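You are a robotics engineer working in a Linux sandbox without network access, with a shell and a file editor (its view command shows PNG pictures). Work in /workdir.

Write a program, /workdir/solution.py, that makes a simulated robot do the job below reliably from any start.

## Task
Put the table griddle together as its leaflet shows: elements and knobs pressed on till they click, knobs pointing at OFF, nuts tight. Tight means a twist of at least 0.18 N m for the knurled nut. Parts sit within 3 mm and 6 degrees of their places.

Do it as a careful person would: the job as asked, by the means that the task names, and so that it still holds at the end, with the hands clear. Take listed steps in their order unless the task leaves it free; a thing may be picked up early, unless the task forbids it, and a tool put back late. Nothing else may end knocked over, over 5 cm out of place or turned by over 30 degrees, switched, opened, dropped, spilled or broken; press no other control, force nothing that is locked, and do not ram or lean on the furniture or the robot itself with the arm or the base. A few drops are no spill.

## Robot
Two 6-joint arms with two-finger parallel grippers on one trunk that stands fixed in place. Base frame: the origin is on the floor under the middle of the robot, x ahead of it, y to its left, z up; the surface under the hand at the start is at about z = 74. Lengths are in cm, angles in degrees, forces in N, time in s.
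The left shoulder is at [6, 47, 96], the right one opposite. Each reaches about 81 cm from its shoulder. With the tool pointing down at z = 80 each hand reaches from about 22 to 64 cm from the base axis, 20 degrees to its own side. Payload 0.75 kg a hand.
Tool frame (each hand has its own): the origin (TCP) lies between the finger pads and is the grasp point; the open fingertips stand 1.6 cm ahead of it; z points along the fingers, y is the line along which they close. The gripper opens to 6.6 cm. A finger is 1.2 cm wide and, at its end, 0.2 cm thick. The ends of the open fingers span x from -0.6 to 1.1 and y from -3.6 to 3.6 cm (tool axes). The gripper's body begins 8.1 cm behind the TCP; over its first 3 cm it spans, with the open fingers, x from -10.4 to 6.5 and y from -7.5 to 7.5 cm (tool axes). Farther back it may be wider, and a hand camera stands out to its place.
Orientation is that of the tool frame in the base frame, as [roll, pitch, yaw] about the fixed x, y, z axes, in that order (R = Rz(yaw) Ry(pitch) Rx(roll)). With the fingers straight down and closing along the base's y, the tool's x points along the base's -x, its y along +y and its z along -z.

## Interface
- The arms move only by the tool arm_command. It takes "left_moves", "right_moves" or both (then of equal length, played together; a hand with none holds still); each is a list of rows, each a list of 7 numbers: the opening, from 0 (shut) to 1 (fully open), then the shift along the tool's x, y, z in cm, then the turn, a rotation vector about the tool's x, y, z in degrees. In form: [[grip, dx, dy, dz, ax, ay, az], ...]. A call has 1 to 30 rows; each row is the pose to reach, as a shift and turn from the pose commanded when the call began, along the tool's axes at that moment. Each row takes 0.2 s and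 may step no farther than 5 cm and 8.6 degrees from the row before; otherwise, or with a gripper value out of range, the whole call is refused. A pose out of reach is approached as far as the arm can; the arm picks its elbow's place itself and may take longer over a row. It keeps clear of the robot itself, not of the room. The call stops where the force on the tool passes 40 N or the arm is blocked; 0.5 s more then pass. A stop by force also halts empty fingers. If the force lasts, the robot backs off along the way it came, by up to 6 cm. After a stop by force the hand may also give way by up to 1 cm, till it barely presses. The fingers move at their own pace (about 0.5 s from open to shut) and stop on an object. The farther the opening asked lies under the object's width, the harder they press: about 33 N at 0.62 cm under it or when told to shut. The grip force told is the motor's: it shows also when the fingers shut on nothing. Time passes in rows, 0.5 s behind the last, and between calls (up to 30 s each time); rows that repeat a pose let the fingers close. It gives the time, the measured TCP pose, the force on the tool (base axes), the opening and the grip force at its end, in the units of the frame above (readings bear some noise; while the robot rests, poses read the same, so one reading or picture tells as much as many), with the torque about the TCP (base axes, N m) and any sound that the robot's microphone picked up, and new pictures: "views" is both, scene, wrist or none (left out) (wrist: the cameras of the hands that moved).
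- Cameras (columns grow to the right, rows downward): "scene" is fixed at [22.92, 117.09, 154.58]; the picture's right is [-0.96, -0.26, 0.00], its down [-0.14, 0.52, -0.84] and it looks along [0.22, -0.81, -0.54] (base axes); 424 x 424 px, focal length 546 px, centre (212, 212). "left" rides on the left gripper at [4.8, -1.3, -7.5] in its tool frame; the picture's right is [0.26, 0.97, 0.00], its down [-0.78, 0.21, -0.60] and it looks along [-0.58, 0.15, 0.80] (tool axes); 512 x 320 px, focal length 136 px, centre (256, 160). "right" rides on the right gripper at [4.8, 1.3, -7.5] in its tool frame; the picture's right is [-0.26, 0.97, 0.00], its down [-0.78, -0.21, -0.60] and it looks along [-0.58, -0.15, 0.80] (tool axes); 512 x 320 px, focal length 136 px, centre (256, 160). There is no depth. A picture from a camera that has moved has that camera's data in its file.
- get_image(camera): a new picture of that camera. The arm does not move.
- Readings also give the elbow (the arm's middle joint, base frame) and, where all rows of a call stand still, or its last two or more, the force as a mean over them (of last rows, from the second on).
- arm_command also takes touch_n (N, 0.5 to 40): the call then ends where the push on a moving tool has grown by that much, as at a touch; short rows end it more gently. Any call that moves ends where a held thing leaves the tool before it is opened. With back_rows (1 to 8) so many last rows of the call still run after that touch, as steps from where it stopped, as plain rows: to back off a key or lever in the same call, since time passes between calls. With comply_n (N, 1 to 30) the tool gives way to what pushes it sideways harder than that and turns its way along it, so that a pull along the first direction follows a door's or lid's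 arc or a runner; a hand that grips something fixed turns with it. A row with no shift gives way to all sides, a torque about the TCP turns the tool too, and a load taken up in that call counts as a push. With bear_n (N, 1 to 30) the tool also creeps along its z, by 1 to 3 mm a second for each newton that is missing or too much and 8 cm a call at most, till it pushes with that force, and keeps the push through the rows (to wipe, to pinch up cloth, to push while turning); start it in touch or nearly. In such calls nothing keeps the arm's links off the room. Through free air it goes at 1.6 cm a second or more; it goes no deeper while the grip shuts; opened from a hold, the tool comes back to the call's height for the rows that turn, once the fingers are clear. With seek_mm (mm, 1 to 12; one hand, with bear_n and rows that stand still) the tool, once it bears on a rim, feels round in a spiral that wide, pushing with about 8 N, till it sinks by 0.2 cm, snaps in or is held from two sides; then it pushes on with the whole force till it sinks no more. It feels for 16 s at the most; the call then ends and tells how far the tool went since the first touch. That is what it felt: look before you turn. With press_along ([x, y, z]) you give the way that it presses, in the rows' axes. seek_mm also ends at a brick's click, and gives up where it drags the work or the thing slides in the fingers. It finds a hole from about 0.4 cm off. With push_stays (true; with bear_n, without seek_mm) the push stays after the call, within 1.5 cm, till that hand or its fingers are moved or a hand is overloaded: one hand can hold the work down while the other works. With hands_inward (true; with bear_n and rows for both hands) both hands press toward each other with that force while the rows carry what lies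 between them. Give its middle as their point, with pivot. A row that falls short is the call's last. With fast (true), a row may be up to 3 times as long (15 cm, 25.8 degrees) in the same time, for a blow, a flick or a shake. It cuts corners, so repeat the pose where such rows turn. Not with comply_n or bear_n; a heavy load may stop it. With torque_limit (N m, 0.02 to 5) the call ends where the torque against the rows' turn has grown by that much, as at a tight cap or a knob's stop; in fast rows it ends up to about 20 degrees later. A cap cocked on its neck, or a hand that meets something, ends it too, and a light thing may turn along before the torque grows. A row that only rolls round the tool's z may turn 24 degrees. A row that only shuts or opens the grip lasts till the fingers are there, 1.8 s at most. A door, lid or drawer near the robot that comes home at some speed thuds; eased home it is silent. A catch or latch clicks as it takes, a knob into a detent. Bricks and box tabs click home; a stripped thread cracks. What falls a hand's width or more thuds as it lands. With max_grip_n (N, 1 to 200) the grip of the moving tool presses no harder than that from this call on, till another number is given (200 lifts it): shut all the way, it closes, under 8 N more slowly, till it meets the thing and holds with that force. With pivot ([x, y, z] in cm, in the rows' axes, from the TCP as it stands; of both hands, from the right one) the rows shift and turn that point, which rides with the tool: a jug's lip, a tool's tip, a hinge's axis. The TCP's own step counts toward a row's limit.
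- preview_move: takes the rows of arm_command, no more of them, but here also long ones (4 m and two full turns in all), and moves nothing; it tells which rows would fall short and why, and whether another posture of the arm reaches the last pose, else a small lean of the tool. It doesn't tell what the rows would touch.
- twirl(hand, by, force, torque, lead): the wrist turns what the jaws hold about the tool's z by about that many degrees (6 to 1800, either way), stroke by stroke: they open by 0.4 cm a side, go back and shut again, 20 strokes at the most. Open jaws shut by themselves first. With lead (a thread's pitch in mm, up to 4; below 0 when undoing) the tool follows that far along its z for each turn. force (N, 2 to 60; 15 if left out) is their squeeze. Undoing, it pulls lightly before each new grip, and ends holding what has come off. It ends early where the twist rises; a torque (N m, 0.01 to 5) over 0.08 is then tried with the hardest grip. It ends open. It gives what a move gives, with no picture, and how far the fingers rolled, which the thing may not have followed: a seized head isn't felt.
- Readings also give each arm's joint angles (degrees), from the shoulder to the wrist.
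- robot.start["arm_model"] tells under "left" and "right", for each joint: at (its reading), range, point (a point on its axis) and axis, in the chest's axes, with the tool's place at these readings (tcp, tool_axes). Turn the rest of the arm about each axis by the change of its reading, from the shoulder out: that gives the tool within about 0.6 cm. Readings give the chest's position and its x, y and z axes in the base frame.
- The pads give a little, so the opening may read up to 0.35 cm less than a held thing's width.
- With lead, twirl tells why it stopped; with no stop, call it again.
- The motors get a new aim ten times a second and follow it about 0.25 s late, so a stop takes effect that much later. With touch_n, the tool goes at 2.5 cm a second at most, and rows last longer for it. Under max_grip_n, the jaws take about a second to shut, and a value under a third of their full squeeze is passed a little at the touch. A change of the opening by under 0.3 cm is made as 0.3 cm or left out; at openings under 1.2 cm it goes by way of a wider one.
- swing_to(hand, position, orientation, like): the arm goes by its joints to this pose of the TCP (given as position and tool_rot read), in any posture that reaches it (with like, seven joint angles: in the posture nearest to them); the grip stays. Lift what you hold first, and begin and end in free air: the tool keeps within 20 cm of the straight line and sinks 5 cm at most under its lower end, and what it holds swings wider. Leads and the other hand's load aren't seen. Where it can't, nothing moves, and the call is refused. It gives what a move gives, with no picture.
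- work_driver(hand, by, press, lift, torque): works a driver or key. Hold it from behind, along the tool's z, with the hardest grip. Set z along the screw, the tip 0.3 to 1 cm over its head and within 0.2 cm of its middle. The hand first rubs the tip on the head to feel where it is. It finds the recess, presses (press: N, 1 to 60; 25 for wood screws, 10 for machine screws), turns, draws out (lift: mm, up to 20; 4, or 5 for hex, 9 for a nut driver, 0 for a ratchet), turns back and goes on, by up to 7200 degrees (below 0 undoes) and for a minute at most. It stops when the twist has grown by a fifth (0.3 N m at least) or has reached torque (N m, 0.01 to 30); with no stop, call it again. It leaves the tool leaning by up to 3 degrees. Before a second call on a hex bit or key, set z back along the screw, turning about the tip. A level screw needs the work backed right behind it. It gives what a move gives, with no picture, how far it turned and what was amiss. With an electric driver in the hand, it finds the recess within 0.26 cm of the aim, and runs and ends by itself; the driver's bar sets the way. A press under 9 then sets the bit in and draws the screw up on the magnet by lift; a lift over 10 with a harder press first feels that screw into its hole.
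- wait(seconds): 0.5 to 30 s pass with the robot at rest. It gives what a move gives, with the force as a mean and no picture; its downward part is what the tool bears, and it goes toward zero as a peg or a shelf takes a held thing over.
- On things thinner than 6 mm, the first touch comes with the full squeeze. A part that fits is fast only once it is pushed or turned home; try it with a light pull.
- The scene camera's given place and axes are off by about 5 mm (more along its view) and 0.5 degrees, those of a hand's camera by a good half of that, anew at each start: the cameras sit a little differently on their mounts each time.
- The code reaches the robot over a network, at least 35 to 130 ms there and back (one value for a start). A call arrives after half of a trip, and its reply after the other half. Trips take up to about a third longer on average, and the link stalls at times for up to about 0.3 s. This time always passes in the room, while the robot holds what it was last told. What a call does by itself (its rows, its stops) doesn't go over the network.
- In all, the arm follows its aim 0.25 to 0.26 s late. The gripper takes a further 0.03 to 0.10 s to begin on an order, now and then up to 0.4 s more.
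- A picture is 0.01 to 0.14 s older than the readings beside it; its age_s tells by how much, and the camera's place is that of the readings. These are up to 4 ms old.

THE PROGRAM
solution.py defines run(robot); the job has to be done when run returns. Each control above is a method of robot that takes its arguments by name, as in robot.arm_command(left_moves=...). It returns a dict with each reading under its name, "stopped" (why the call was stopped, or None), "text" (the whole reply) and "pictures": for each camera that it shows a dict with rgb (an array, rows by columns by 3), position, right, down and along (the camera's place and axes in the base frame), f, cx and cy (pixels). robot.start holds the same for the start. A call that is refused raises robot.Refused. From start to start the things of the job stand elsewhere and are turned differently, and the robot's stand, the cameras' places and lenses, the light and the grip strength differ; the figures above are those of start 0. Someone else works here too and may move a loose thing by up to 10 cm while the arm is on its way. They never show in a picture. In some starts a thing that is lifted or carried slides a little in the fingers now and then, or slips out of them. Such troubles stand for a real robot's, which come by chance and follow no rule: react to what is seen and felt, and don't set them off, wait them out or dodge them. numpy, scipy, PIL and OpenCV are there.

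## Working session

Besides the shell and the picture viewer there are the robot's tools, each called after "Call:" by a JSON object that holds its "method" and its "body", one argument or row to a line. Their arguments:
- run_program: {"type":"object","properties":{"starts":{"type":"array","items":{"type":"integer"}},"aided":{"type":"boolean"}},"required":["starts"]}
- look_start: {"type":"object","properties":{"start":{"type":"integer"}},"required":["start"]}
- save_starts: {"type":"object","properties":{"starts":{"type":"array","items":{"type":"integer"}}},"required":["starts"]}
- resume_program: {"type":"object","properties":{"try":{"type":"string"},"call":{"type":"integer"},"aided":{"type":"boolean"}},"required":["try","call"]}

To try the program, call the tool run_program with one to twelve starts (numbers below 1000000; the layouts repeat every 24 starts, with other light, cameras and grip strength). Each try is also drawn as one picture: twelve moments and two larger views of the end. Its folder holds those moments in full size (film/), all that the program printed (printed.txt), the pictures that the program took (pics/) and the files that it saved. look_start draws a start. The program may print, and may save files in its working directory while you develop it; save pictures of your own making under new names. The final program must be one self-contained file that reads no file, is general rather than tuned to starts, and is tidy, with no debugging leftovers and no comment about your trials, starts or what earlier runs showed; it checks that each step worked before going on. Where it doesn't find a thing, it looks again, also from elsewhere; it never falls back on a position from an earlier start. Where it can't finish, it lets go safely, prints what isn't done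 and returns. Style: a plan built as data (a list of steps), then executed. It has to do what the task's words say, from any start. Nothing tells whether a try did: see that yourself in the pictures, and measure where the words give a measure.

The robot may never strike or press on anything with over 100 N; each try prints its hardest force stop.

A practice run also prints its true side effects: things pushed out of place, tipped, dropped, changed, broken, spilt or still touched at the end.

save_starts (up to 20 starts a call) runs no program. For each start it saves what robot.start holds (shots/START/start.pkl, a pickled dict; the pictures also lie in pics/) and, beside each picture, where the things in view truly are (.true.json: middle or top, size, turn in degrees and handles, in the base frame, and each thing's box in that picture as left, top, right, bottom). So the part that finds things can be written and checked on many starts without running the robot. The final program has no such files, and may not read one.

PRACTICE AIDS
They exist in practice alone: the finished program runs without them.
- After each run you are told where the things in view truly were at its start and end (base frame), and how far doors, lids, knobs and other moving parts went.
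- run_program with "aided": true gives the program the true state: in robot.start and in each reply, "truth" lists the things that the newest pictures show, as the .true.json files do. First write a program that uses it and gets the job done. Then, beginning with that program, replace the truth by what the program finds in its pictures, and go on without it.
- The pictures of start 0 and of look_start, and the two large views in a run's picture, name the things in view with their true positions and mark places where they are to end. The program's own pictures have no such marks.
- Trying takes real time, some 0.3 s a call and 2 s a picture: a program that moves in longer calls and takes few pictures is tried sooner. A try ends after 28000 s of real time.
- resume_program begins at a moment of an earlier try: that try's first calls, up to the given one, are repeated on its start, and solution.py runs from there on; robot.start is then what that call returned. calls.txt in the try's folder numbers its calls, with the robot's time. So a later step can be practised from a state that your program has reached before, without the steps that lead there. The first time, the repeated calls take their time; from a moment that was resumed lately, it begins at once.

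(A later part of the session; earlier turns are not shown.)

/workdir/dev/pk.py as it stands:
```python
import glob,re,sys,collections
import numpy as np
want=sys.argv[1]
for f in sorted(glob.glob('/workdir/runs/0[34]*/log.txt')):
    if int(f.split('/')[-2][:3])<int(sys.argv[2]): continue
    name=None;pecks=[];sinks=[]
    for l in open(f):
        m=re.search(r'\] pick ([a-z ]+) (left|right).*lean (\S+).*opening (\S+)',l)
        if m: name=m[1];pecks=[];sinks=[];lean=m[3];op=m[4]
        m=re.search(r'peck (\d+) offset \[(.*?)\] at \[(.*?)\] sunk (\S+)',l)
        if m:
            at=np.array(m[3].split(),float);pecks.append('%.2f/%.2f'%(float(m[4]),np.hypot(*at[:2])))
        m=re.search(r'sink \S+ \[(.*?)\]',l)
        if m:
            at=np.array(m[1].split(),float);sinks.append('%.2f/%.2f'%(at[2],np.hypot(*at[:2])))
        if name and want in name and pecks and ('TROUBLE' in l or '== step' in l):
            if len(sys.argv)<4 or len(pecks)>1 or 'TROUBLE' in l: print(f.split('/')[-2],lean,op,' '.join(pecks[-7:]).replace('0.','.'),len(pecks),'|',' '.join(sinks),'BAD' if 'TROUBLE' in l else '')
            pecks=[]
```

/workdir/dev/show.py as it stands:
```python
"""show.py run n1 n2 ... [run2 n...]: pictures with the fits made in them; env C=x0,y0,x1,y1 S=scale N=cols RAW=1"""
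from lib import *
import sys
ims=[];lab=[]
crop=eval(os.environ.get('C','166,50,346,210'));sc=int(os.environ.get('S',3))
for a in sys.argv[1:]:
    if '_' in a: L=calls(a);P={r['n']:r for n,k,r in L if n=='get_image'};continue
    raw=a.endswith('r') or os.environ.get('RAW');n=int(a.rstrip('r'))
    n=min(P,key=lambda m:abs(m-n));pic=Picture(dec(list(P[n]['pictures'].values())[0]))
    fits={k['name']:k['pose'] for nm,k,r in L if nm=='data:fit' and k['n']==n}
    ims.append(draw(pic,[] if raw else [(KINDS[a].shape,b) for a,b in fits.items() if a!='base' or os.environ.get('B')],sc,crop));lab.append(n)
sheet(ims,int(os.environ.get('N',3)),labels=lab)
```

```bash
cd /workdir/dev; cat src/l_fitter.py
```

```text
NUT_TORQUE, NUT_LEAD = 0.28, 1.0
DEEP = 0.85  # a load that sinks this far at a touch has met nothing on its way


class Fitter(Handler):
    """Slides the base, and fits the parts to it."""

    def goal(self, name, seat, base_pose=None):
        base = self.world.base if base_pose is None else Thing("base", base_pose)
        return Goal(self.arms, KINDS[name], base.pose @ seat, Relief([base] + self.world.fitted))

    def best_hold(self, arm, bites, poses):
        """The grip on the base that suits an arm best at all of some poses, with the base in view if possible."""
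        grips = Kind(None, bites=bites, lean=42).grips()
        costs = grip_costs(arm, poses, grips).sum(axis=0) + [
            grip.cost + 1.5 * (inverse(grip.pose)[0, 3] > 8) for grip in grips]
        tools = self.world.base.pose @ np.array([grip.pose for grip in grips])
        costs[self.world.relief().depth(tools, BODY_POINTS, 1.0) > -0.5] = np.inf
        note(2, "hold", arm.hand, costs.min(), carry(grips[costs.argmin()].pose, BITE), 180 - tilt_of(grips[costs.argmin()].pose))  #D
        return grips[costs.argmin()] if np.isfinite(costs.min()) else None

    def lay_hands(self, grips):
        """Brings the open hands to their grips on the base."""
        base = self.world.base
        for arm in self.arms:
            self.park(arm)
        for arm, grip in grips.items():
            arm.opening = grip.opening
        play_together({arm: arm.track(*self.route(arm, raised(base.pose @ grip.pose, 5), OPEN))
                       for arm, grip in grips.items()})
        pictures = {arm: arm.picture() for arm in grips}
        if not any(self.shows(picture, base, ROUGH) for picture in pictures.values()):
            raise Missing(base)
        for arm, grip in grips.items():
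            self.shows(pictures[arm], base, ROUGH)
            arm.approach(raised(base.pose @ grip.pose, 3))
            arm.approach(base.pose @ grip.pose, clear=2.5)

    def slide(self, arms, end, push, squeeze):
        """Slides the base. A hand pushes harder the farther it stays behind, and lifts if it bears down.

        Squeeze is the force with which it also presses away from its shoulder.
        """
        base = self.world.base
        start = flat_pose(*base.pose[:3, 3], yaw_of(base.pose))
        holds = [inverse(start) @ arm.pose for arm in arms]
        points = np.array([arm.pose[:3, 3] for arm in arms])
        ways = unit((carry(end @ inverse(start), points) - points) * LEVEL)
        outward = unit((points - [SHOULDERS[arm.hand] for arm in arms]) * LEVEL)
        forces = push * ways + squeeze * np.cross(ways, np.cross(outward, ways))
        path, pace, halts, errors = [start] + slide_path(start, end, 0.6), 1, 0, 0 * ways
        while halts < 12:
            path = path[pace:] or path[-1:]
            tracks = {}
            for arm, hold, force, error in zip(arms, holds, forces, errors):
                force[:2] /= max(1, abs(arm.lean(force)[0]) / WAIST_STRAIN, norm(force[:2]) / 20)
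                aim = (arm.joints_at(path[0] @ hold) - arm.lags.mean(axis=0)
                       + arm.lean(force + 14 * min(error[2] + 0.6, 0) * UP))
                aim[0] = np.clip(aim[0], arm.joints[0] - WAIST_STRAIN, arm.joints[0] + WAIST_STRAIN)
                tracks[arm] = np.linspace(arm.aim, np.clip(aim, JOINT_LOW, JOINT_HIGH), 5)[1:]
            play_together(tracks)
            errors = np.array([arm.error(path[0] @ hold, BITE)[:3] for arm, hold in zip(arms, holds)])
            lags, loads = (errors * ways).sum(axis=1, keepdims=True), np.array([arm.force for arm in arms])
            note(2, "slide", len(path), *[np.r_[e, f.round(1), arm.force.round()] for arm, e, f in zip(arms, errors, forces)])  #D
            self.world.put(base, shift(*-errors.mean(axis=0) * LEVEL) @ path[0])
            if len(path) == 1 and lags.max() < 0.6:
                break
            aside = (errors * LEVEL - lags * ways).mean(axis=0) * (len(arms) - 1)
            efforts = np.linalg.norm(loads, axis=1, keepdims=True)
            excess = np.maximum(efforts - 29, 0)
            pace = sum(lags.max() < lag and efforts.max() < effort for lag, effort in ((1.2, 32), (0.3, 20)))
            halts += pace == 0 or len(path) == 1
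            forces = forces + (1.8 * lags + 0.25 * excess.sum() - 0.6 * excess) * ways + 1.8 * aside
            forces[:, 2] = np.clip(forces[:, 2] + 0.3 * loads[:, 2], 0, 12)

    def leave_base(self, arms):
        """Takes the hands off the base and looks where it stands."""
        play_together({arm: np.linspace(arm.aim, arm.joints - arm.lags.mean(axis=0), 4)[1:] for arm in arms})
        for arm in arms:
            arm.opening = arm.width + 1.2
        play_together({arm: [arm.aim] * 2 for arm in arms})
        play_together({arm: arm.track(raised(arm.pose, 5), speed=6) for arm in arms})
        picture = arms[0].picture()
        for arm in arms:
            self.park(arm)
        if not self.shows(picture, self.world.base, ROUGH * 2):
            self.find_again(self.world.base)
        note(0, "base moved", self.world.base.pose[:3, 3], yaw_of(self.world.base.pose))  #D

    def holds_toward(self, bites, end):
        """The grips at some bites on the base that take it farthest toward a pose, and how far."""
        start = self.world.base.pose
        for farthest in slide_path(start, end, 1.0)[::-1]:
            grips = {arm: self.best_hold(arm, bites[arm], [start, farthest]) for arm in bites}
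            if all(grips.values()):
                return grips, farthest
        return {}, start

    def move_base(self, bites, end, take_hold, push, squeeze):
        """Lays hands on the base and slides it as far toward a pose as they reach, if they do at all."""
        grips, farthest = self.holds_toward(bites, end)
        if not grips:
            return False
        try:
            self.lay_hands(grips)
            take_hold()
            self.slide(list(bites), farthest, push, squeeze)
        except Trouble as trouble:
            print("Trying again:", trouble)
            note(0, "TROUBLE", trouble)  #D
        self.leave_base(list(bites))
        return True

    def base_is_at(self, pose, tolerance):
        error = to_twist(inverse(pose) @ self.world.base.pose)
        return norm(error[:2]) + abs(error[5]) * RAD * 10 < tolerance

    def clear_lane(self, end, then, seats):
        """Moves aside what lies in the base's way to a pose, keeping a later pose free too."""
        world = self.world
        ghosts = [Thing("base", pose) for pose in slide_path(world.base.pose, end) + [then]]
        ranks = {thing: sum(other.pose[1, 3] < thing.pose[1, 3] for other in world.loose(thing.name))
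                 for thing in world.things}

        def next_in_the_way():
            options = []
            for thing in in_the_way(world, end):
                own = [seat.pose for seat in seats if seat.name == thing.name]
                own.sort(key=lambda pose: (end @ pose)[1, 3])
                if thing.name == "pin block":
                    goal = Goal(self.arms, thing.kind, thing.pose if thing.home is None else thing.home, Relief([]))
                elif own and thing.kind.fixing != "slot":
                    goal = self.goal(thing.name, own[ranks[thing]], end)
                else:
                    raise Impasse(f"the {thing.name} is in the base's way")
                options.append((thing, choose_hop(self.arms, world, thing, goal, ghosts)))
                if options[-1][1].cost < HOP_COST + 6:
                    break
            note(1, "clear", [(t.name, round(float(c.cost), 1)) for t, c in options])  #D
            thing, choice = min(options, key=lambda option: option[1].cost, default=(None, None))
            if thing and not choice.arm:
                raise Impasse(f"the {thing.name} can't be moved out of the base's way")
            return thing, choice

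        for _ in range(len(world.things)):
            if not in_the_way(world, end):
                self.review(end[:3, 3])
            if not in_the_way(world, end):
                return
            self.persist(lambda thing, choice: not thing or self.hop(thing, choice), next_in_the_way)
        raise Impasse("the base's way does not get clear")

    def draw_to(self, end, then, seats):
        """Clears a lane, and draws the base to a pose by its side walls."""
        base = self.world.base
        wall = 13.35 * np.sign(base.pose[1, 0])

        def take_hold():
            for arm in self.arms:
                arm.grip(0)
                if abs(arm.width - 1.5) > 0.5:
                    raise Trouble("the fingers missed the base's wall")

        if not np.allclose(end, base.pose):
            self.clear_lane(end, then, seats)
            if base.home is None:
                base.home = base.pose
        for _ in range(5):
            if self.base_is_at(end, 1.6):
                return
            self.move_base({arm: [(wall * arm.side, y, 4.75, 90, 1.5, 0) for y in (-1.2, 0.3, 4.2)]
                            for arm in self.arms}, end, take_hold, 6.5, 0.0)
        raise Impasse("the base did not slide to its place")

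    def work_pose(self, stages):
        """Where the base has to stand for the first stage, as a rehearsal shows, and where for the last."""
        self.world.settle()
        for end, then in itertools.islice(work_poses(self.arms, self.world, stages), 2 + 2 * len(stages)):
            with suppress(Impasse):
                Rehearsal(self).go_through(end, then, stages)
                return end, then
        raise Impasse("there is no place for the base at which the arms reach all of it")

    def draw_base(self, stages):
        self.draw_to(*self.work_pose(stages), sum(stages, []))

    def push_base(self, arms, edge, end, push, squeeze):
        """Pushes the base by the corners of its near edge (1) or far edge (-1), each hand on its own side."""
        base = self.world.base
        facing = np.sign(base.pose[1, 0])

        def take_hold():
            play_together({arm: arm.track(shift(*base.pose[:3, :3] @ (arm.side, edge, 0) * -0.6 * facing) @ arm.pose,
                                          speed=2) for arm in arms})

        near = set(in_the_way(self.world, base.pose))
        ends = [pose for pose in slide_path(base.pose, end, 1.0) if near >= set(in_the_way(self.world, pose))]
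        bites = {arm: [(14.4 * arm.side * facing, 10.15 * edge * facing, 3.8, 45 * arm.side * edge, 1.7, 0)]
                 for arm in arms}
        return bool(ends) and self.move_base(bites, ends[-1], take_hold, push, squeeze)

    def return_base(self):
        """Pushes the base back, steering it so that both hands share the load.

        Where it stands askew, the end that is ahead is first drawn level with the other.
        """
        base = self.world.base
        facing = np.sign(base.pose[1, 0])
        for attempt in range(0 if base.home is None else 6):
            way = (base.home - base.pose)[:3, 3] * LEVEL
            now, then = (yaw_of(pose) - 90 * facing for pose in (base.pose, base.home))
            bearing, most = np.arctan2(way[1], way[0]) / RAD, 18 - 3 * attempt
            swing = then + np.clip(bearing - then, -24, 24) / 2 - now
            course = turn(z=np.clip(bearing, now + swing / 2 - most, now + swing / 2 + most))[:3, 0]
            if way @ course < 2.5:
                return
            arm, askew = self.arms[int(now > 0)], abs(now) > 12 and swing * np.sign(now) < -8 and way[0] > 6
            pivot = shift(-12 * arm.side * facing)
            level = base.pose @ pivot @ turn(z=3 * np.sign(now) - now) @ inverse(pivot)
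            if not (askew and attempt % 2 == 0 and self.push_base([arm], -1, level, 9.0, 0.0)):
                self.push_base(self.arms, 1, shift(*course * (way @ course)) @ base.pose @ turn(z=swing), 9.0, 3.0)

    def return_block(self):
        """Takes the pin block back to where it stood, or just short of the base."""
        block = self.world.named("pin block")[0]
        if block.home is not None:
            relief, outline = self.world.relief(block), block.kind.shape.samples[:, :3]
            steps = sorted(itertools.product(range(-3, 4), repeat=2), key=norm)
            spots = [shift(*step) @ block.home for step in steps if norm(step) < 3.3]
            spots = [spot for margin in (2.0, 1.0) for spot in spots if relief.depth(spot, outline, margin) < 0.05
                     and self.world.in_work_area(spot[:3, 3], 1.0)]
            if not spots:
                raise Impasse("the pin block's place is not free")
            self.bring([block], lambda: Goal(self.arms, block.kind, spots[0], relief, [0]),
                       lambda arm, twin: self.set_down(arm, spots[0] @ twin))

    def line_up(self, arm, seat, doubt, knocked=False):
        """Looks at the base and the load; returns the tool's pose with the load on its seat."""
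        picture = arm.picture()
        self.measure_load(arm, picture, knocked)
        self.measure(picture, self.world.base, doubt)
        goal = self.world.base.pose @ seat @ inverse(arm.held)
        if arm.margin(goal) < -1:
            raise Trouble(f"the {arm.load.name} is held so that its seat is out of reach")
        return goal

    def feel_in(self, arm, seat):
        """Sets the load on its seat's mouth again and again, in a spiral, until it goes in.

        The tool also sinks where the load gives way between the fingers, so a doubtful case is looked at.
        """
        def is_in():
            x, y, z = (arm.pose @ arm.held - base.pose @ seat)[:3, 3]
            return kind.entry - z > enough and np.hypot(x, y) < 0.22 + radius + 0.12 * (sunk > DEEP)

        base, kind, drift, sunk = self.world.base, arm.load.kind, np.zeros(3), 0
        self.travel(arm, raised(base.pose @ seat, max(kind.entry, DECK - seat[2, 3]) + 2) @ inverse(arm.held))
        goal = self.line_up(arm, seat, ROUGH * 0.5)
        for attempt in range(20):
            if attempt % 5 == 0 or sunk > 0.4:
                arm.approach(raised(goal, kind.entry + 0.5), arm.held[:3, 3], 0.3)
                goal = self.line_up(arm, seat, FINE, attempt > 0)
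            point, radius = arm.held[:3, 3], 0.9 * kind.play * np.sqrt(attempt)
            if norm(arm.error(goal, point)[3:]) > 8:
                arm.move(raised(goal, kind.entry + 1.2), speed=6)
            offset = radius * np.array([np.cos(2.4 * attempt), np.sin(2.4 * attempt), 0])
            arm.approach(shift(*(offset + drift)) @ raised(goal, kind.entry), point, 0.3, 0.95)
            error = -arm.error(goal, point)
            sunk, enough = kind.entry - error[2], min(max(kind.bed - 0.02 * attempt, 0.33 - 0.006 * attempt),
                                                      kind.entry - kind.drop(inverse(arm.held)) - 0.1)
            note(1, "peck", attempt, "offset", offset[:2], "at", error, "sunk", sunk, "of", enough)  #D
            if is_in() and attempt and sunk < min(DEEP, kind.entry - 0.3):
                self.measure_load(arm, arm.picture(), True)
                note(1, "second look", is_in(), (arm.pose @ arm.held - base.pose @ seat)[:3, 3])  #D
            if arm.clicked or is_in():
                return base.pose @ seat @ inverse(arm.held)
            drift += 0.4 * (offset - error[:3]) * LEVEL
        raise Trouble(f"the {arm.load.name} did not go in")

    def slot_in(self, arm, seat):
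        """Lowers a sheet corner first, weaving to find the groove, and slides it to the groove's end.

        Where it misses the groove, the rim turns it level; then the other corner has its turn.
        """
        entry, half = arm.load.kind.entry, arm.load.kind.shape.samples[:, 0].max()
        self.travel(arm, raised(self.world.base.pose @ seat, entry + 2) @ inverse(arm.held))
        goal = self.line_up(arm, seat, ROUGH * 0.5)
        along, across, _ = (self.world.base.pose @ seat)[:3, :3].T
        pivot = shift(*carry(goal, BITE))
        tilted = {end: pivot @ turn(*end * across / half / RAD) @ inverse(pivot) @ goal for end in (-1, 1)}
        first = max(tilted, key=lambda end: arm.margin(tilted[end]))
        for attempt in range(8):
            end, pose = (-first, goal) if attempt % 2 else (first, tilted[first])
            dip = 1 - end * carry(inverse(arm.held), BITE)[0] / half
            lead, weave = end * along * (1 + 0.12 * attempt), across * (0.3 + 0.04 * attempt) * (-1) ** (attempt // 2)
            arm.approach(shift(*-lead) @ raised(pose, entry + dip), clear=0.5, beyond=0.15)
            arm.play(arm.aims_for([
                arm.joints + arm.steps(arm.held[:3, 3], weave * np.sin(8 * part) * min(2 - 1.4 * part, 1) - part * UP)
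                for part in np.linspace(0, dip + 0.25, 31)[1:]]))
            note(1, "weave", attempt, -arm.error(goal, BITE)[:3] @ np.c_[along * end, across, UP], arm.force)  #D
            arm.move(*(shift(*part * lead) @ raised(pose, entry - 0.35) for part in (-0.8, 1.2)), speed=1.2)
            note(1, "slid", attempt, -arm.error(goal, BITE)[:3] @ np.c_[along * end, across, UP], arm.force)  #D
            arm.move(shift(*0.6 * lead) @ raised(pose, entry - 0.9), raised(pose, -0.25), speed=1.2)
            note(1, "slot", attempt, -arm.error(goal, BITE)[:3] @ np.c_[along * end, across, UP], arm.force)  #D
            if -arm.error(goal, BITE)[2] < 0.35 + 0.08 * attempt:
                arm.bear(6)
                arm.sway(2)
                note(1, "slot end", -arm.error(goal, BITE)[:3] @ np.c_[along * end, across, UP], arm.force)  #D
                arm.held = inverse(arm.pose) @ self.world.base.pose @ seat
                return
        raise Trouble(f"the {arm.load.name} did not go in")

    def sink(self, arm, goal):
        """Lowers the load from its seat's mouth to the bottom, and sways it so that it settles."""
        kind, axes = arm.load.kind, arm.load.pose[:3, :3]
        point, drop = arm.held[:3, 3], kind.drop(inverse(arm.held))
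        left = max(-arm.error(goal, point)[2] - drop, 0)
        arm.ramp(arm.steps(point, -(left + 0.1) * UP), 2 + int(left / 0.25))
        if kind.rub:
            arm.rub(axes @ kind.rub)
            note(1, "rub", -arm.error(goal, point), arm.force)  #D
            arm.bear(6)
        if kind.snug:
            steps = arm.lean(axes @ kind.snug)
            arm.ramp(steps, 3)
            arm.sway(3)
            note(1, "snug", -arm.error(goal, point), arm.force)  #D
            arm.ramp(-steps, 2)
        for force in (3, 3.5, 5):
            if force > 3:
                arm.bear(3 + force)
            arm.sway(force)
            left = -arm.error(goal, point)[2] - drop
            note(1, "sink", force, -arm.error(goal, point), "drop", drop, arm.force)  #D
            if left < 0.2:
                return
        if left > 0.45:
            raise Trouble(f"the {arm.load.name} sticks above its seat")

    def press(self, arm, goal, forces=(10, 16, 21, 25)):
        """Presses straight down, harder and harder until it clicks."""
        with suppress(Trouble):
            for force in forces:
                if not arm.clicked:
                    arm.bear(force)
                    note(1, "press", force, -arm.error(goal, BITE)[:3], arm.force)  #D

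    def pat(self, arm, thing, seat):
        """Presses a part home with the fingertips: until it clicks, or swaying until it lies flat."""
        base, grips = self.world.base, Kind(None, bites=thing.kind.pats).grips()
        costs = grip_costs(arm, [base.pose @ seat], grips)[0] + [
            grip.cost + norm(to_twist(inverse(arm.pose) @ thing.pose @ grip.pose)[3:]) / 200 for grip in grips]
        grip = grips[costs.argmin()]
        self.travel(arm, raised(base.pose @ seat @ grip.pose, 3), grip.width)
        self.shows(arm.picture(), base, FINE * 4)
        goal = base.pose @ seat @ grip.pose
        arm.approach(raised(goal, 0.4), clear=0.5, beyond=0.6)
        if thing.kind.fixing == "click":
            self.press(arm, goal, (12, 20, 25, 29, 32, 35))
        else:
            for force in (2.5, 3.5, 5, 6, 7):
                arm.bear(3 + force)
                arm.sway(force)
                note(1, "pat", force, -arm.error(goal, BITE), arm.force)  #D
                if -arm.error(goal, BITE)[2] < 0.05 * force:
                    break
        self.let_go(arm, 0)
        if thing.kind.fixing == "click" and not arm.clicked:
            raise Trouble(f"the {thing.name} did not click")

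    def wind_back(self, arm, hold, roll):
        """Opens the fingers around the nut, and rolls the wrist back for a stroke."""
        base = self.world.base
        arm.grip(4.0)
        if norm(arm.error(base.pose @ hold, UP)[:3] * (1, 1, 1.4)) > 0.43 or not arm.aim_known:
            self.let_go(arm, 0)
            arm.fix_aim()
            arm.move(raised(base.pose @ hold, 2.5))
            self.measure(arm.picture(), base, ROUGH * 0.5)
            arm.arrive(base.pose @ hold, 1.5)
            arm.relax()
        arm.ramp(ROLL * (roll - arm.aim[5]), 14)

    def spin(self, arm, hold):
        """Runs the nut down by one long stroke in a light grip; returns whether it ran freely."""
        self.wind_back(arm, hold, -155)
        arm.grip(2.2)
        with suppress(Trouble):
            arm.ramp(ROLL * 310, 20, torque_limit=NUT_TORQUE / 2)
        note(1, "spin", -arm.error(self.world.base.pose @ hold, UP)[:3], arm.width, arm.joints[5], (arm.aim - arm.joints)[5])  #D
        return arm.aim_known

    def tighten(self, arm, hold):
        """Turns the nut in a hard grip; returns whether it took the full twist and hardly moved."""
        self.wind_back(arm, hold, -60)
        reply = self.robot.twirl(hand=arm.hand, by=90, force=60, torque=NUT_TORQUE, lead=NUT_LEAD)
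        arm.read(reply)
        arm.lose_aim()
        arm.opening = arm.width
        note(1, "twirl", -arm.error(self.world.base.pose @ hold, UP)[:3], arm.width, reply["fingers rolled"], reply["stopped"])  #D
        return "torque" in (reply["stopped"] or "") and reply["fingers rolled"] < 45

    def screw(self, arm, goal):
        """Spins the nut down and tightens it, with the fingertips well above the base's wall."""
        hold = inverse(self.world.base.pose) @ raised(goal, 0.18)
        arm.relax()
        arm.load.pose, arm.load = arm.pose @ arm.held, None
        for stroke in range(16):
            with suppress(Trouble):
                if (not self.spin(arm, hold) and stroke > 3 or stroke > 7) and self.tighten(arm, hold):
                    return
        raise Impasse("the nut does not get tight")

    def check(self, arm, thing, seat):
        """Looks whether a part that was let go sits on its seat; in doubt, from more sides."""
        base, kind, gains = self.world.base, thing.kind, []
        points = kind.shape.samples[:, :3] * (1 if kind.period else UP)
        arm.grip(OPEN)
        for roll in (None, 0, 80, -80):
            picture = arm.picture() if roll is None else self.view(arm, thing.middle, 15, roll)
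            if picture is None or not self.shows(picture, base, FINE * 9):
                continue
            if not roll or not gains:
                offset, doubt, gains = np.eye(4), ASTRAY, []
            seated = self.world.fit(picture, thing, EXACT, base.pose @ seat)
            astray = self.world.fit(picture, thing, doubt, base.pose @ seat @ offset)
            offset, doubt = inverse(base.pose @ seat) @ picture.pose @ astray.pose, astray.covariance + EXACT
            thing.pose = base.pose @ seat @ offset
            gains.append(astray.quality - seated.quality)
            gaps = carry(offset, points) - points
            gaps[:, 2] *= np.where(gaps[:, 2] > 0, 0.6, 0.4)
            near = np.linalg.norm(gaps, axis=1).max() < kind.leeway + 0.05 * min(thing.refits, 2)
            middle = points.mean(axis=0)  #D
            note(0, "CHECK", thing.name, "seated", seated.quality, "astray", astray.quality, "share", seated.share, carry(offset, middle) - middle, to_twist(offset)[3:], near)  #D
            keep("fit", n=picture.n, name=thing.name, pose=astray.pose)  #D
            if seated.quality > kind.sure - 0.12 and (near or len(gains) > bool(kind.rub) and np.mean(gains) < 0.03):
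                thing.pose, thing.seat = base.pose @ seat, seat
                return
        thing.refits += 1
        trouble = Impasse if kind.fixing in ("click", "screw") else Askew if thing in self.world.plates else Trouble
        raise trouble(f"the {thing.name} does not sit right")

    def check_ends(self, thing, seat):
        """Looks at a sheet from the side, to see whether one of its ends rests on the groove's rim."""
        base, length = self.world.base, np.ptp(thing.kind.shape.samples[:, 0])
        perched = []
        for arm in self.nearest_first(thing.middle):
            picture = self.side_view(arm, thing, 35)
            if picture and self.shows(picture, base, FINE * 9):
                fit = self.world.fit(picture, thing, PERCHED, base.pose @ seat)
                offset = inverse(base.pose @ seat) @ picture.pose @ fit.pose
                note(0, "CHECK ENDS", thing.name, arm.hand, fit.quality, fit.share, to_twist(offset))  #D
                keep("fit", n=picture.n, name=thing.name, pose=fit.pose)  #D
                if abs(offset[2, 0]) * length < 0.7:
                    return
                perched.append((fit.quality, offset))
        if perched:
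            thing.pose = base.pose @ seat @ max(perched, key=lambda entry: entry[0])[1]
            thing.seat = None
            raise Askew(f"one end of the {thing.name} rests on the rim")

    def fit(self, name, seat):
        """Fits one more part of a kind."""
        def finish(arm, twin):
            thing = arm.load
            if thing.kind.fixing == "slot":
                self.slot_in(arm, seat @ twin)
            else:
                fasten = {"lay": self.sink, "click": self.press, "screw": self.screw}[thing.kind.fixing]
                fasten(arm, self.feel_in(arm, seat @ twin))
            self.let_go(arm, 0.6)
            if thing.kind.pats and not arm.clicked:
                self.pat(arm, thing, seat @ twin)
            self.check(arm, thing, seat @ twin)
            if thing.kind.fixing == "slot":
                self.check_ends(thing, seat @ twin)
        self.bring(self.world.loose(name), lambda: self.goal(name, seat), finish)


class Rehearsal(Fitter):
    """Goes through steps on a copy of the world without moving, to see whether they can be done."""

    def __init__(self, fitter):
        self.arms, self.world = fitter.arms, deepcopy(fitter.world)

    def go_through(self, end, then, stages):
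        _quiet.append(1)  #D
        try:  #D
            self._go(end, then, stages)  #D
        except Impasse as impasse:  #D
            _quiet.pop(); note(0, "REHEARSAL fails:", impasse); raise  #D
        _quiet.pop()  #D
    def _go(self, end, then, stages):  #D
        self.draw_to(end, then, sum(stages, []))
        for seat in stages[0]:
            self.fit(seat.name, seat.pose)
        if stages[1:]:
            self.work_pose(stages[1:])

    def review(self, point):
        """Nothing has been moved in a rehearsal."""

    def move_base(self, bites, end, *_):
        self.world.put(self.world.base, self.holds_toward(bites, end)[1])

    def hop(self, thing, choice):
        thing.home, thing.pose = thing.pose, choice.spot
        return True

    def fit(self, name, seat):
        goal = self.goal(name, seat)
        for _ in range(4):
            thing, choice = self.choose(self.world.loose(name), goal)
            if choice.spot is None:
                thing.pose, thing.seat = self.world.base.pose @ seat, seat
                return
            self.hop(thing, choice)
        raise Impasse(f"the {name} does not get to its seat")
```

```bash
cd /workdir/dev; cat src/g_kinds.py; grep -n -i "cup" src/c_parts.py; python pk.py cup 43
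```

```text
# --------------------------------------------------------------------------------------
# The kinds of things: how each is recognised, gripped and fitted.
# --------------------------------------------------------------------------------------

ANY = (-9, 9)
SLACK, TIGHT = 1.3, 0.6  # how much wider than a thing the fingers open: as a rule, and where room is short


@dataclass
class Grip:
    """The tool's pose in a thing's frame. A skewed grip turns the thing square as it closes."""
    pose: np.ndarray
    width: float
    cost: float = 0.0
    slack: float = SLACK
    unskewed: "Grip" = None

    def skewed(self, axis, angle, slack):
        """This grip, turned about an axis through its bite."""
        point = carry(self.pose, BITE)
        pose = shift(*point) @ turn(*angle * axis) @ shift(*-point) @ self.pose
        return Grip(pose, self.width, self.cost + abs(angle) / 6, self.slack + slack, self) if angle else self

    def square(self):
        return self.unskewed or self

    @property
    def opening(self):
        return min(self.width + self.slack, OPEN)


@dataclass(eq=False)
class Kind:
    shape: Shape
    period: float = 360.0       # the turn after which it looks the same; 0 if it is round
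    sure: float = 0.55          # a fit of this quality leaves no doubt
    tints: tuple = (ANY,) * 3   # the ranges of its tint
    bites: tuple = ()           # x, y, height of the fingertips, yaw, width, cost
    lean: float = 48.0          # how far the tool may lean in a grip
    entry: float = 0.0          # how far above its seat it first meets the base
    play: float = 0.08          # how far off it may be and still go in
    rim: float = 0.0            # how far above its seat the fingertips have to stay
    fixing: str = "lay"         # lay, slot, click or screw
    leeway: float = 0.33        # how far off its seat a picture may show it
    bulk: float = 1.0           # how hard it is to find a spot to set it down
    snug: tuple = ()            # a force that squares it against a wall of its seat
    rub: tuple = ()             # a force that slides it along its seat, in case one end lies on the rim
    pats: tuple = ()            # like the bites, for pressing it home with the fingertips
    toppled: tuple = ()         # the postures in which it may lie after a fall, with their bites, if any

    @property
    def bed(self):
        """How far it has to sink at its seat's mouth to show that it is going in."""
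        return 0.33 if self.fixing == "screw" else min(0.7 * self.entry, 0.62)

    def yaws(self):
        return np.arange(0, 360, self.period or 20)

    def drop(self, grip_pose):
        """How far above its seat the fingers have to let go of it."""
        return max(self.rim - carry(grip_pose, TIPS)[:, 2].min(), 0)

    def postures(self):
        return [np.eye(4)] + [posture for posture, _ in self.toppled]

    def grips(self, skews=(0,), posture=0):
        """The grips for one of its postures."""
        grips, is_round, lying = [], not self.period and not posture, self.postures()[posture]
        bite = BITE * (0.2 if self.fixing == "screw" else 1, 1, 1)
        for (x, y, height, yaw, width, cost), side, lean in itertools.product(
                self.toppled[posture - 1][1] if posture else self.bites, self.yaws() if is_round else (0, 180),
                np.arange(-self.lean, self.lean + 1, 6)):
            pose = flat_pose(x, y, 0, yaw + side) @ turn(y=lean) @ DOWN @ shift(*-bite)
            pose = inverse(lying) @ raised(pose, height - carry(pose, TIPS)[:, 2].min())
            grip = Grip(pose, width, cost + (lean / 24) ** 2)
            for skew in (0,) if is_round else skews:
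                slack = width / np.cos(skew * RAD) - width + 2.2 * abs(np.tan(skew * RAD))
                grips.append(grip.skewed(lying[2, :3], skew, slack))
        return grips


def on_side(middle, height, yaw=0):
    """The posture of a thing that lies with its top toward x. Middle is how far up it the origin is put."""
    return shift(-middle, 0, height / 2) @ turn(y=90) @ turn(z=yaw)


def rest_shape():
    shape = slab_shape(3.5, 0.7, 1.17, step=0.2)
    shape.samples[shape.samples[:, 2] > 1.16, 7] = LIT
    return shape


def plate_kind(ribbed):
    return Kind(plate_shape(ribbed), 360, 0.58, ((-9, -0.1), ANY, ANY),
                [(0, -5.69, 0.95, 0, 0.6, 0)], 42, DECK - LEDGE, leeway=0.28, bulk=6, snug=(0, -6, 0))


def guard_kind(half):
    return Kind(guard_shape(half), 180, 0.5, lean=36, entry=DECK - GROOVE, fixing="slot", leeway=1.2, bulk=20,
                bites=[(x, 0, 4.6, 0, 0.27, abs(x) / 4) for x in (0, -3, 3)])


KINDS = {
    "base": Kind(base_shape()),
    "leaflet": Kind(leaflet_shape(), bulk=20),
    "rack": Kind(rack_shape(), 360, 0.47, bulk=20),
    "flat plate": plate_kind(False),
    "ribbed plate": plate_kind(True),
    "heating element": Kind(element_shape(), 360, 0.62, ((-9, 0), ANY, ANY),
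                            [(0, 0.1, 0.45, 90, 3.6, 0)], 42, 0.65, 0.06, fixing="click", bulk=6,
                            pats=[(0, 0, 1.47, yaw, 0, 0) for yaw in (0, 45, 90, 135)]),
    "side handle": Kind(slab_shape(1.7, 4.8, 1.4, DARK, (-3.2, 0, 3.2)), 180, 0.56,
                        ((-9, -0.2), (0.12, 9), ANY),
                        [(0, y, 0.75, 90, 3.4, abs(y)) for y in (0, -2.5, 2.5)], 48, 2.5, 0.06, 1.45,
                        pats=[(0, 0, 1.4, 0, 4.0, 0), (0, 0, 1.4, 90, 2.0, 3)], toppled=[(on_side(0.7, 3.4), [])]),
    "grease cup": Kind(cup_shape(), 180, 0.56, ((-9, -0.2), ANY, ANY),
                       [(0, 0, 1.75, 0, 3.4, 0.7), (0, 0, 1.75, 90, 5.2, 0)], 42, DECK - WELL,
                       toppled=[(on_side(1.4, 3.4, 90), [(0.9, 0, 1.2, 0, 5.2, 0)]),
                                (on_side(1.4, 5.2), [(0.9, 0, 2.1, 0, 3.4, 0)])]),
    "pin block": Kind(slab_shape(1.38, 3.2, 2.1, EITHER, (-2, 2), DARK), 180, 0.6,
                      ((-0.4, 0.5), (0.1, 9), (0.15, 9)),
                      [(0, y, 0.9, 90, 2.76, abs(y) / 2) for y in (0, -1.5, 1.5)],
                      toppled=[(on_side(1.05, 2.76), [])]),
    "ceramic rest": Kind(rest_shape(), 180, 0.6, ((0.12, 9), (-0.12, 0.12), (-0.15, 0.15)),
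                         [(x, 0, 0.65, 0, 1.4, abs(x) / 2) for x in (0, -2, 2)], 48, 0.6, 0.12, 0.62,
                         leeway=0.28, bulk=1.5, rub=(5, 0, 0), toppled=[(on_side(0.585, 1.4, 90), [])]),
    "knob": Kind(knob_shape(), 360, 0.53, ((-9, -0.3), ANY, ANY),
                 [(0, 0, 1.2, 90, 0.9, 0), (0, 0, 1.2, 0, 3.13, 0.7)], 42, 0.9, 0.06, fixing="click",
                 pats=[(0, 0, 2.35, 90, 0, 0)]),
    "lock pin": Kind(pin_shape(), 0, 0.57, (ANY, ANY, (0.2, 9)),
                     [(0, 0, 2.05, 0, 1.56, 0)], 48, 1.7, rim=1.75,
                     toppled=[(on_side(2.6, 1.56), [(0, 0, 0.2, 0, 1.56, 0)]), (shift(z=3.15) @ DOWN, [])]),
    "knurled nut": Kind(nut_shape(), 0, 0.52, (ANY, (-0.2, 0.2), (-0.25, 0.25)),
                        [(0, 0, 0.35, 0, 2.54, 0)], 48, 1.1, 0.06, fixing="screw",
                        toppled=[(on_side(0.65, 2.5), [(0.35, 0, 0.45, 0, 2.54, 0)])]),
    "short guard": guard_kind(6.0),
    "long guard": guard_kind(12.5),
}

# What the table holds besides the base and the guards in their rack; one plate is ribbed.
INVENTORY = {"rack": 1, "flat plate": 2, "heating element": 2, "side handle": 2, "grease cup": 1,
             "pin block": 1, "ceramic rest": 2, "knob": 3, "lock pin": 2, "knurled nut": 2}
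118:def cup_shape():
043_start101 0.0 6.5 1.10/.08 1 | -0.07/0.09 
043_start102 6.0 6.5 .98/.08 1 | -0.09/0.10 
043_start105 6.0 6.5 .21/.23 .17/.30 .20/.21 .87/.03 4 | -0.12/0.06 
043_start106 30.0 4.7 .12/.34 .06/.17 .08/.23 .07/.19 .08/.22 .70/.05 6 | -0.06/0.16 
043_start108 6.0 6.5 .14/.18 .15/.16 .25/.02 .13/.22 .17/.26 .15/.23 1.03/.06 9 | -0.14/0.05 
043_start110 0.0 6.5 .18/.22 .82/.04 2 | -0.16/0.00 
043_start111 6.0 6.5 .96/.11 1 | -0.07/0.07 
046_start113 6.0 6.5 .16/.25 1.05/.13 2 | -0.10/0.09 
046_start114 18.0 6.5 .25/.19 .41/.17 .23/.18 .21/.16 .21/.37 .31/.20 .46/.20 14 | 0.02/0.55 BAD
046_start115 30.0 4.7 .06/.39 .07/.19 .74/.13 3 | -0.08/0.19 
046_start116 6.0 6.5 1.06/.08 1 | -0.05/0.09 
046_start117 12.0 6.5 .88/.13 1 | -0.13/0.12 
046_start118 6.0 6.5 .26/.11 1.05/.08 2 | -0.10/0.06 
046_start119 6.0 6.5 1.01/.11 1 | -0.10/0.04 
046_start120 6.0 6.5 .99/.10 1 | -0.18/0.09 
046_start121 18.0 6.5 .68/.18 1 | -0.03/0.11 
046_start122 0.0 6.5 1.09/.07 1 | -0.12/0.09 
046_start123 12.0 6.5 .14/.18 .81/.11 2 | -0.13/0.12 
046_start124 0.0 6.5 .28/.17 1.01/.04 2 | -0.05/0.04 
```

```bash
cd /workdir/dev; S=2 N=2 python show.py 046_start114 872 874 883 892
```

```text
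(no output)
```

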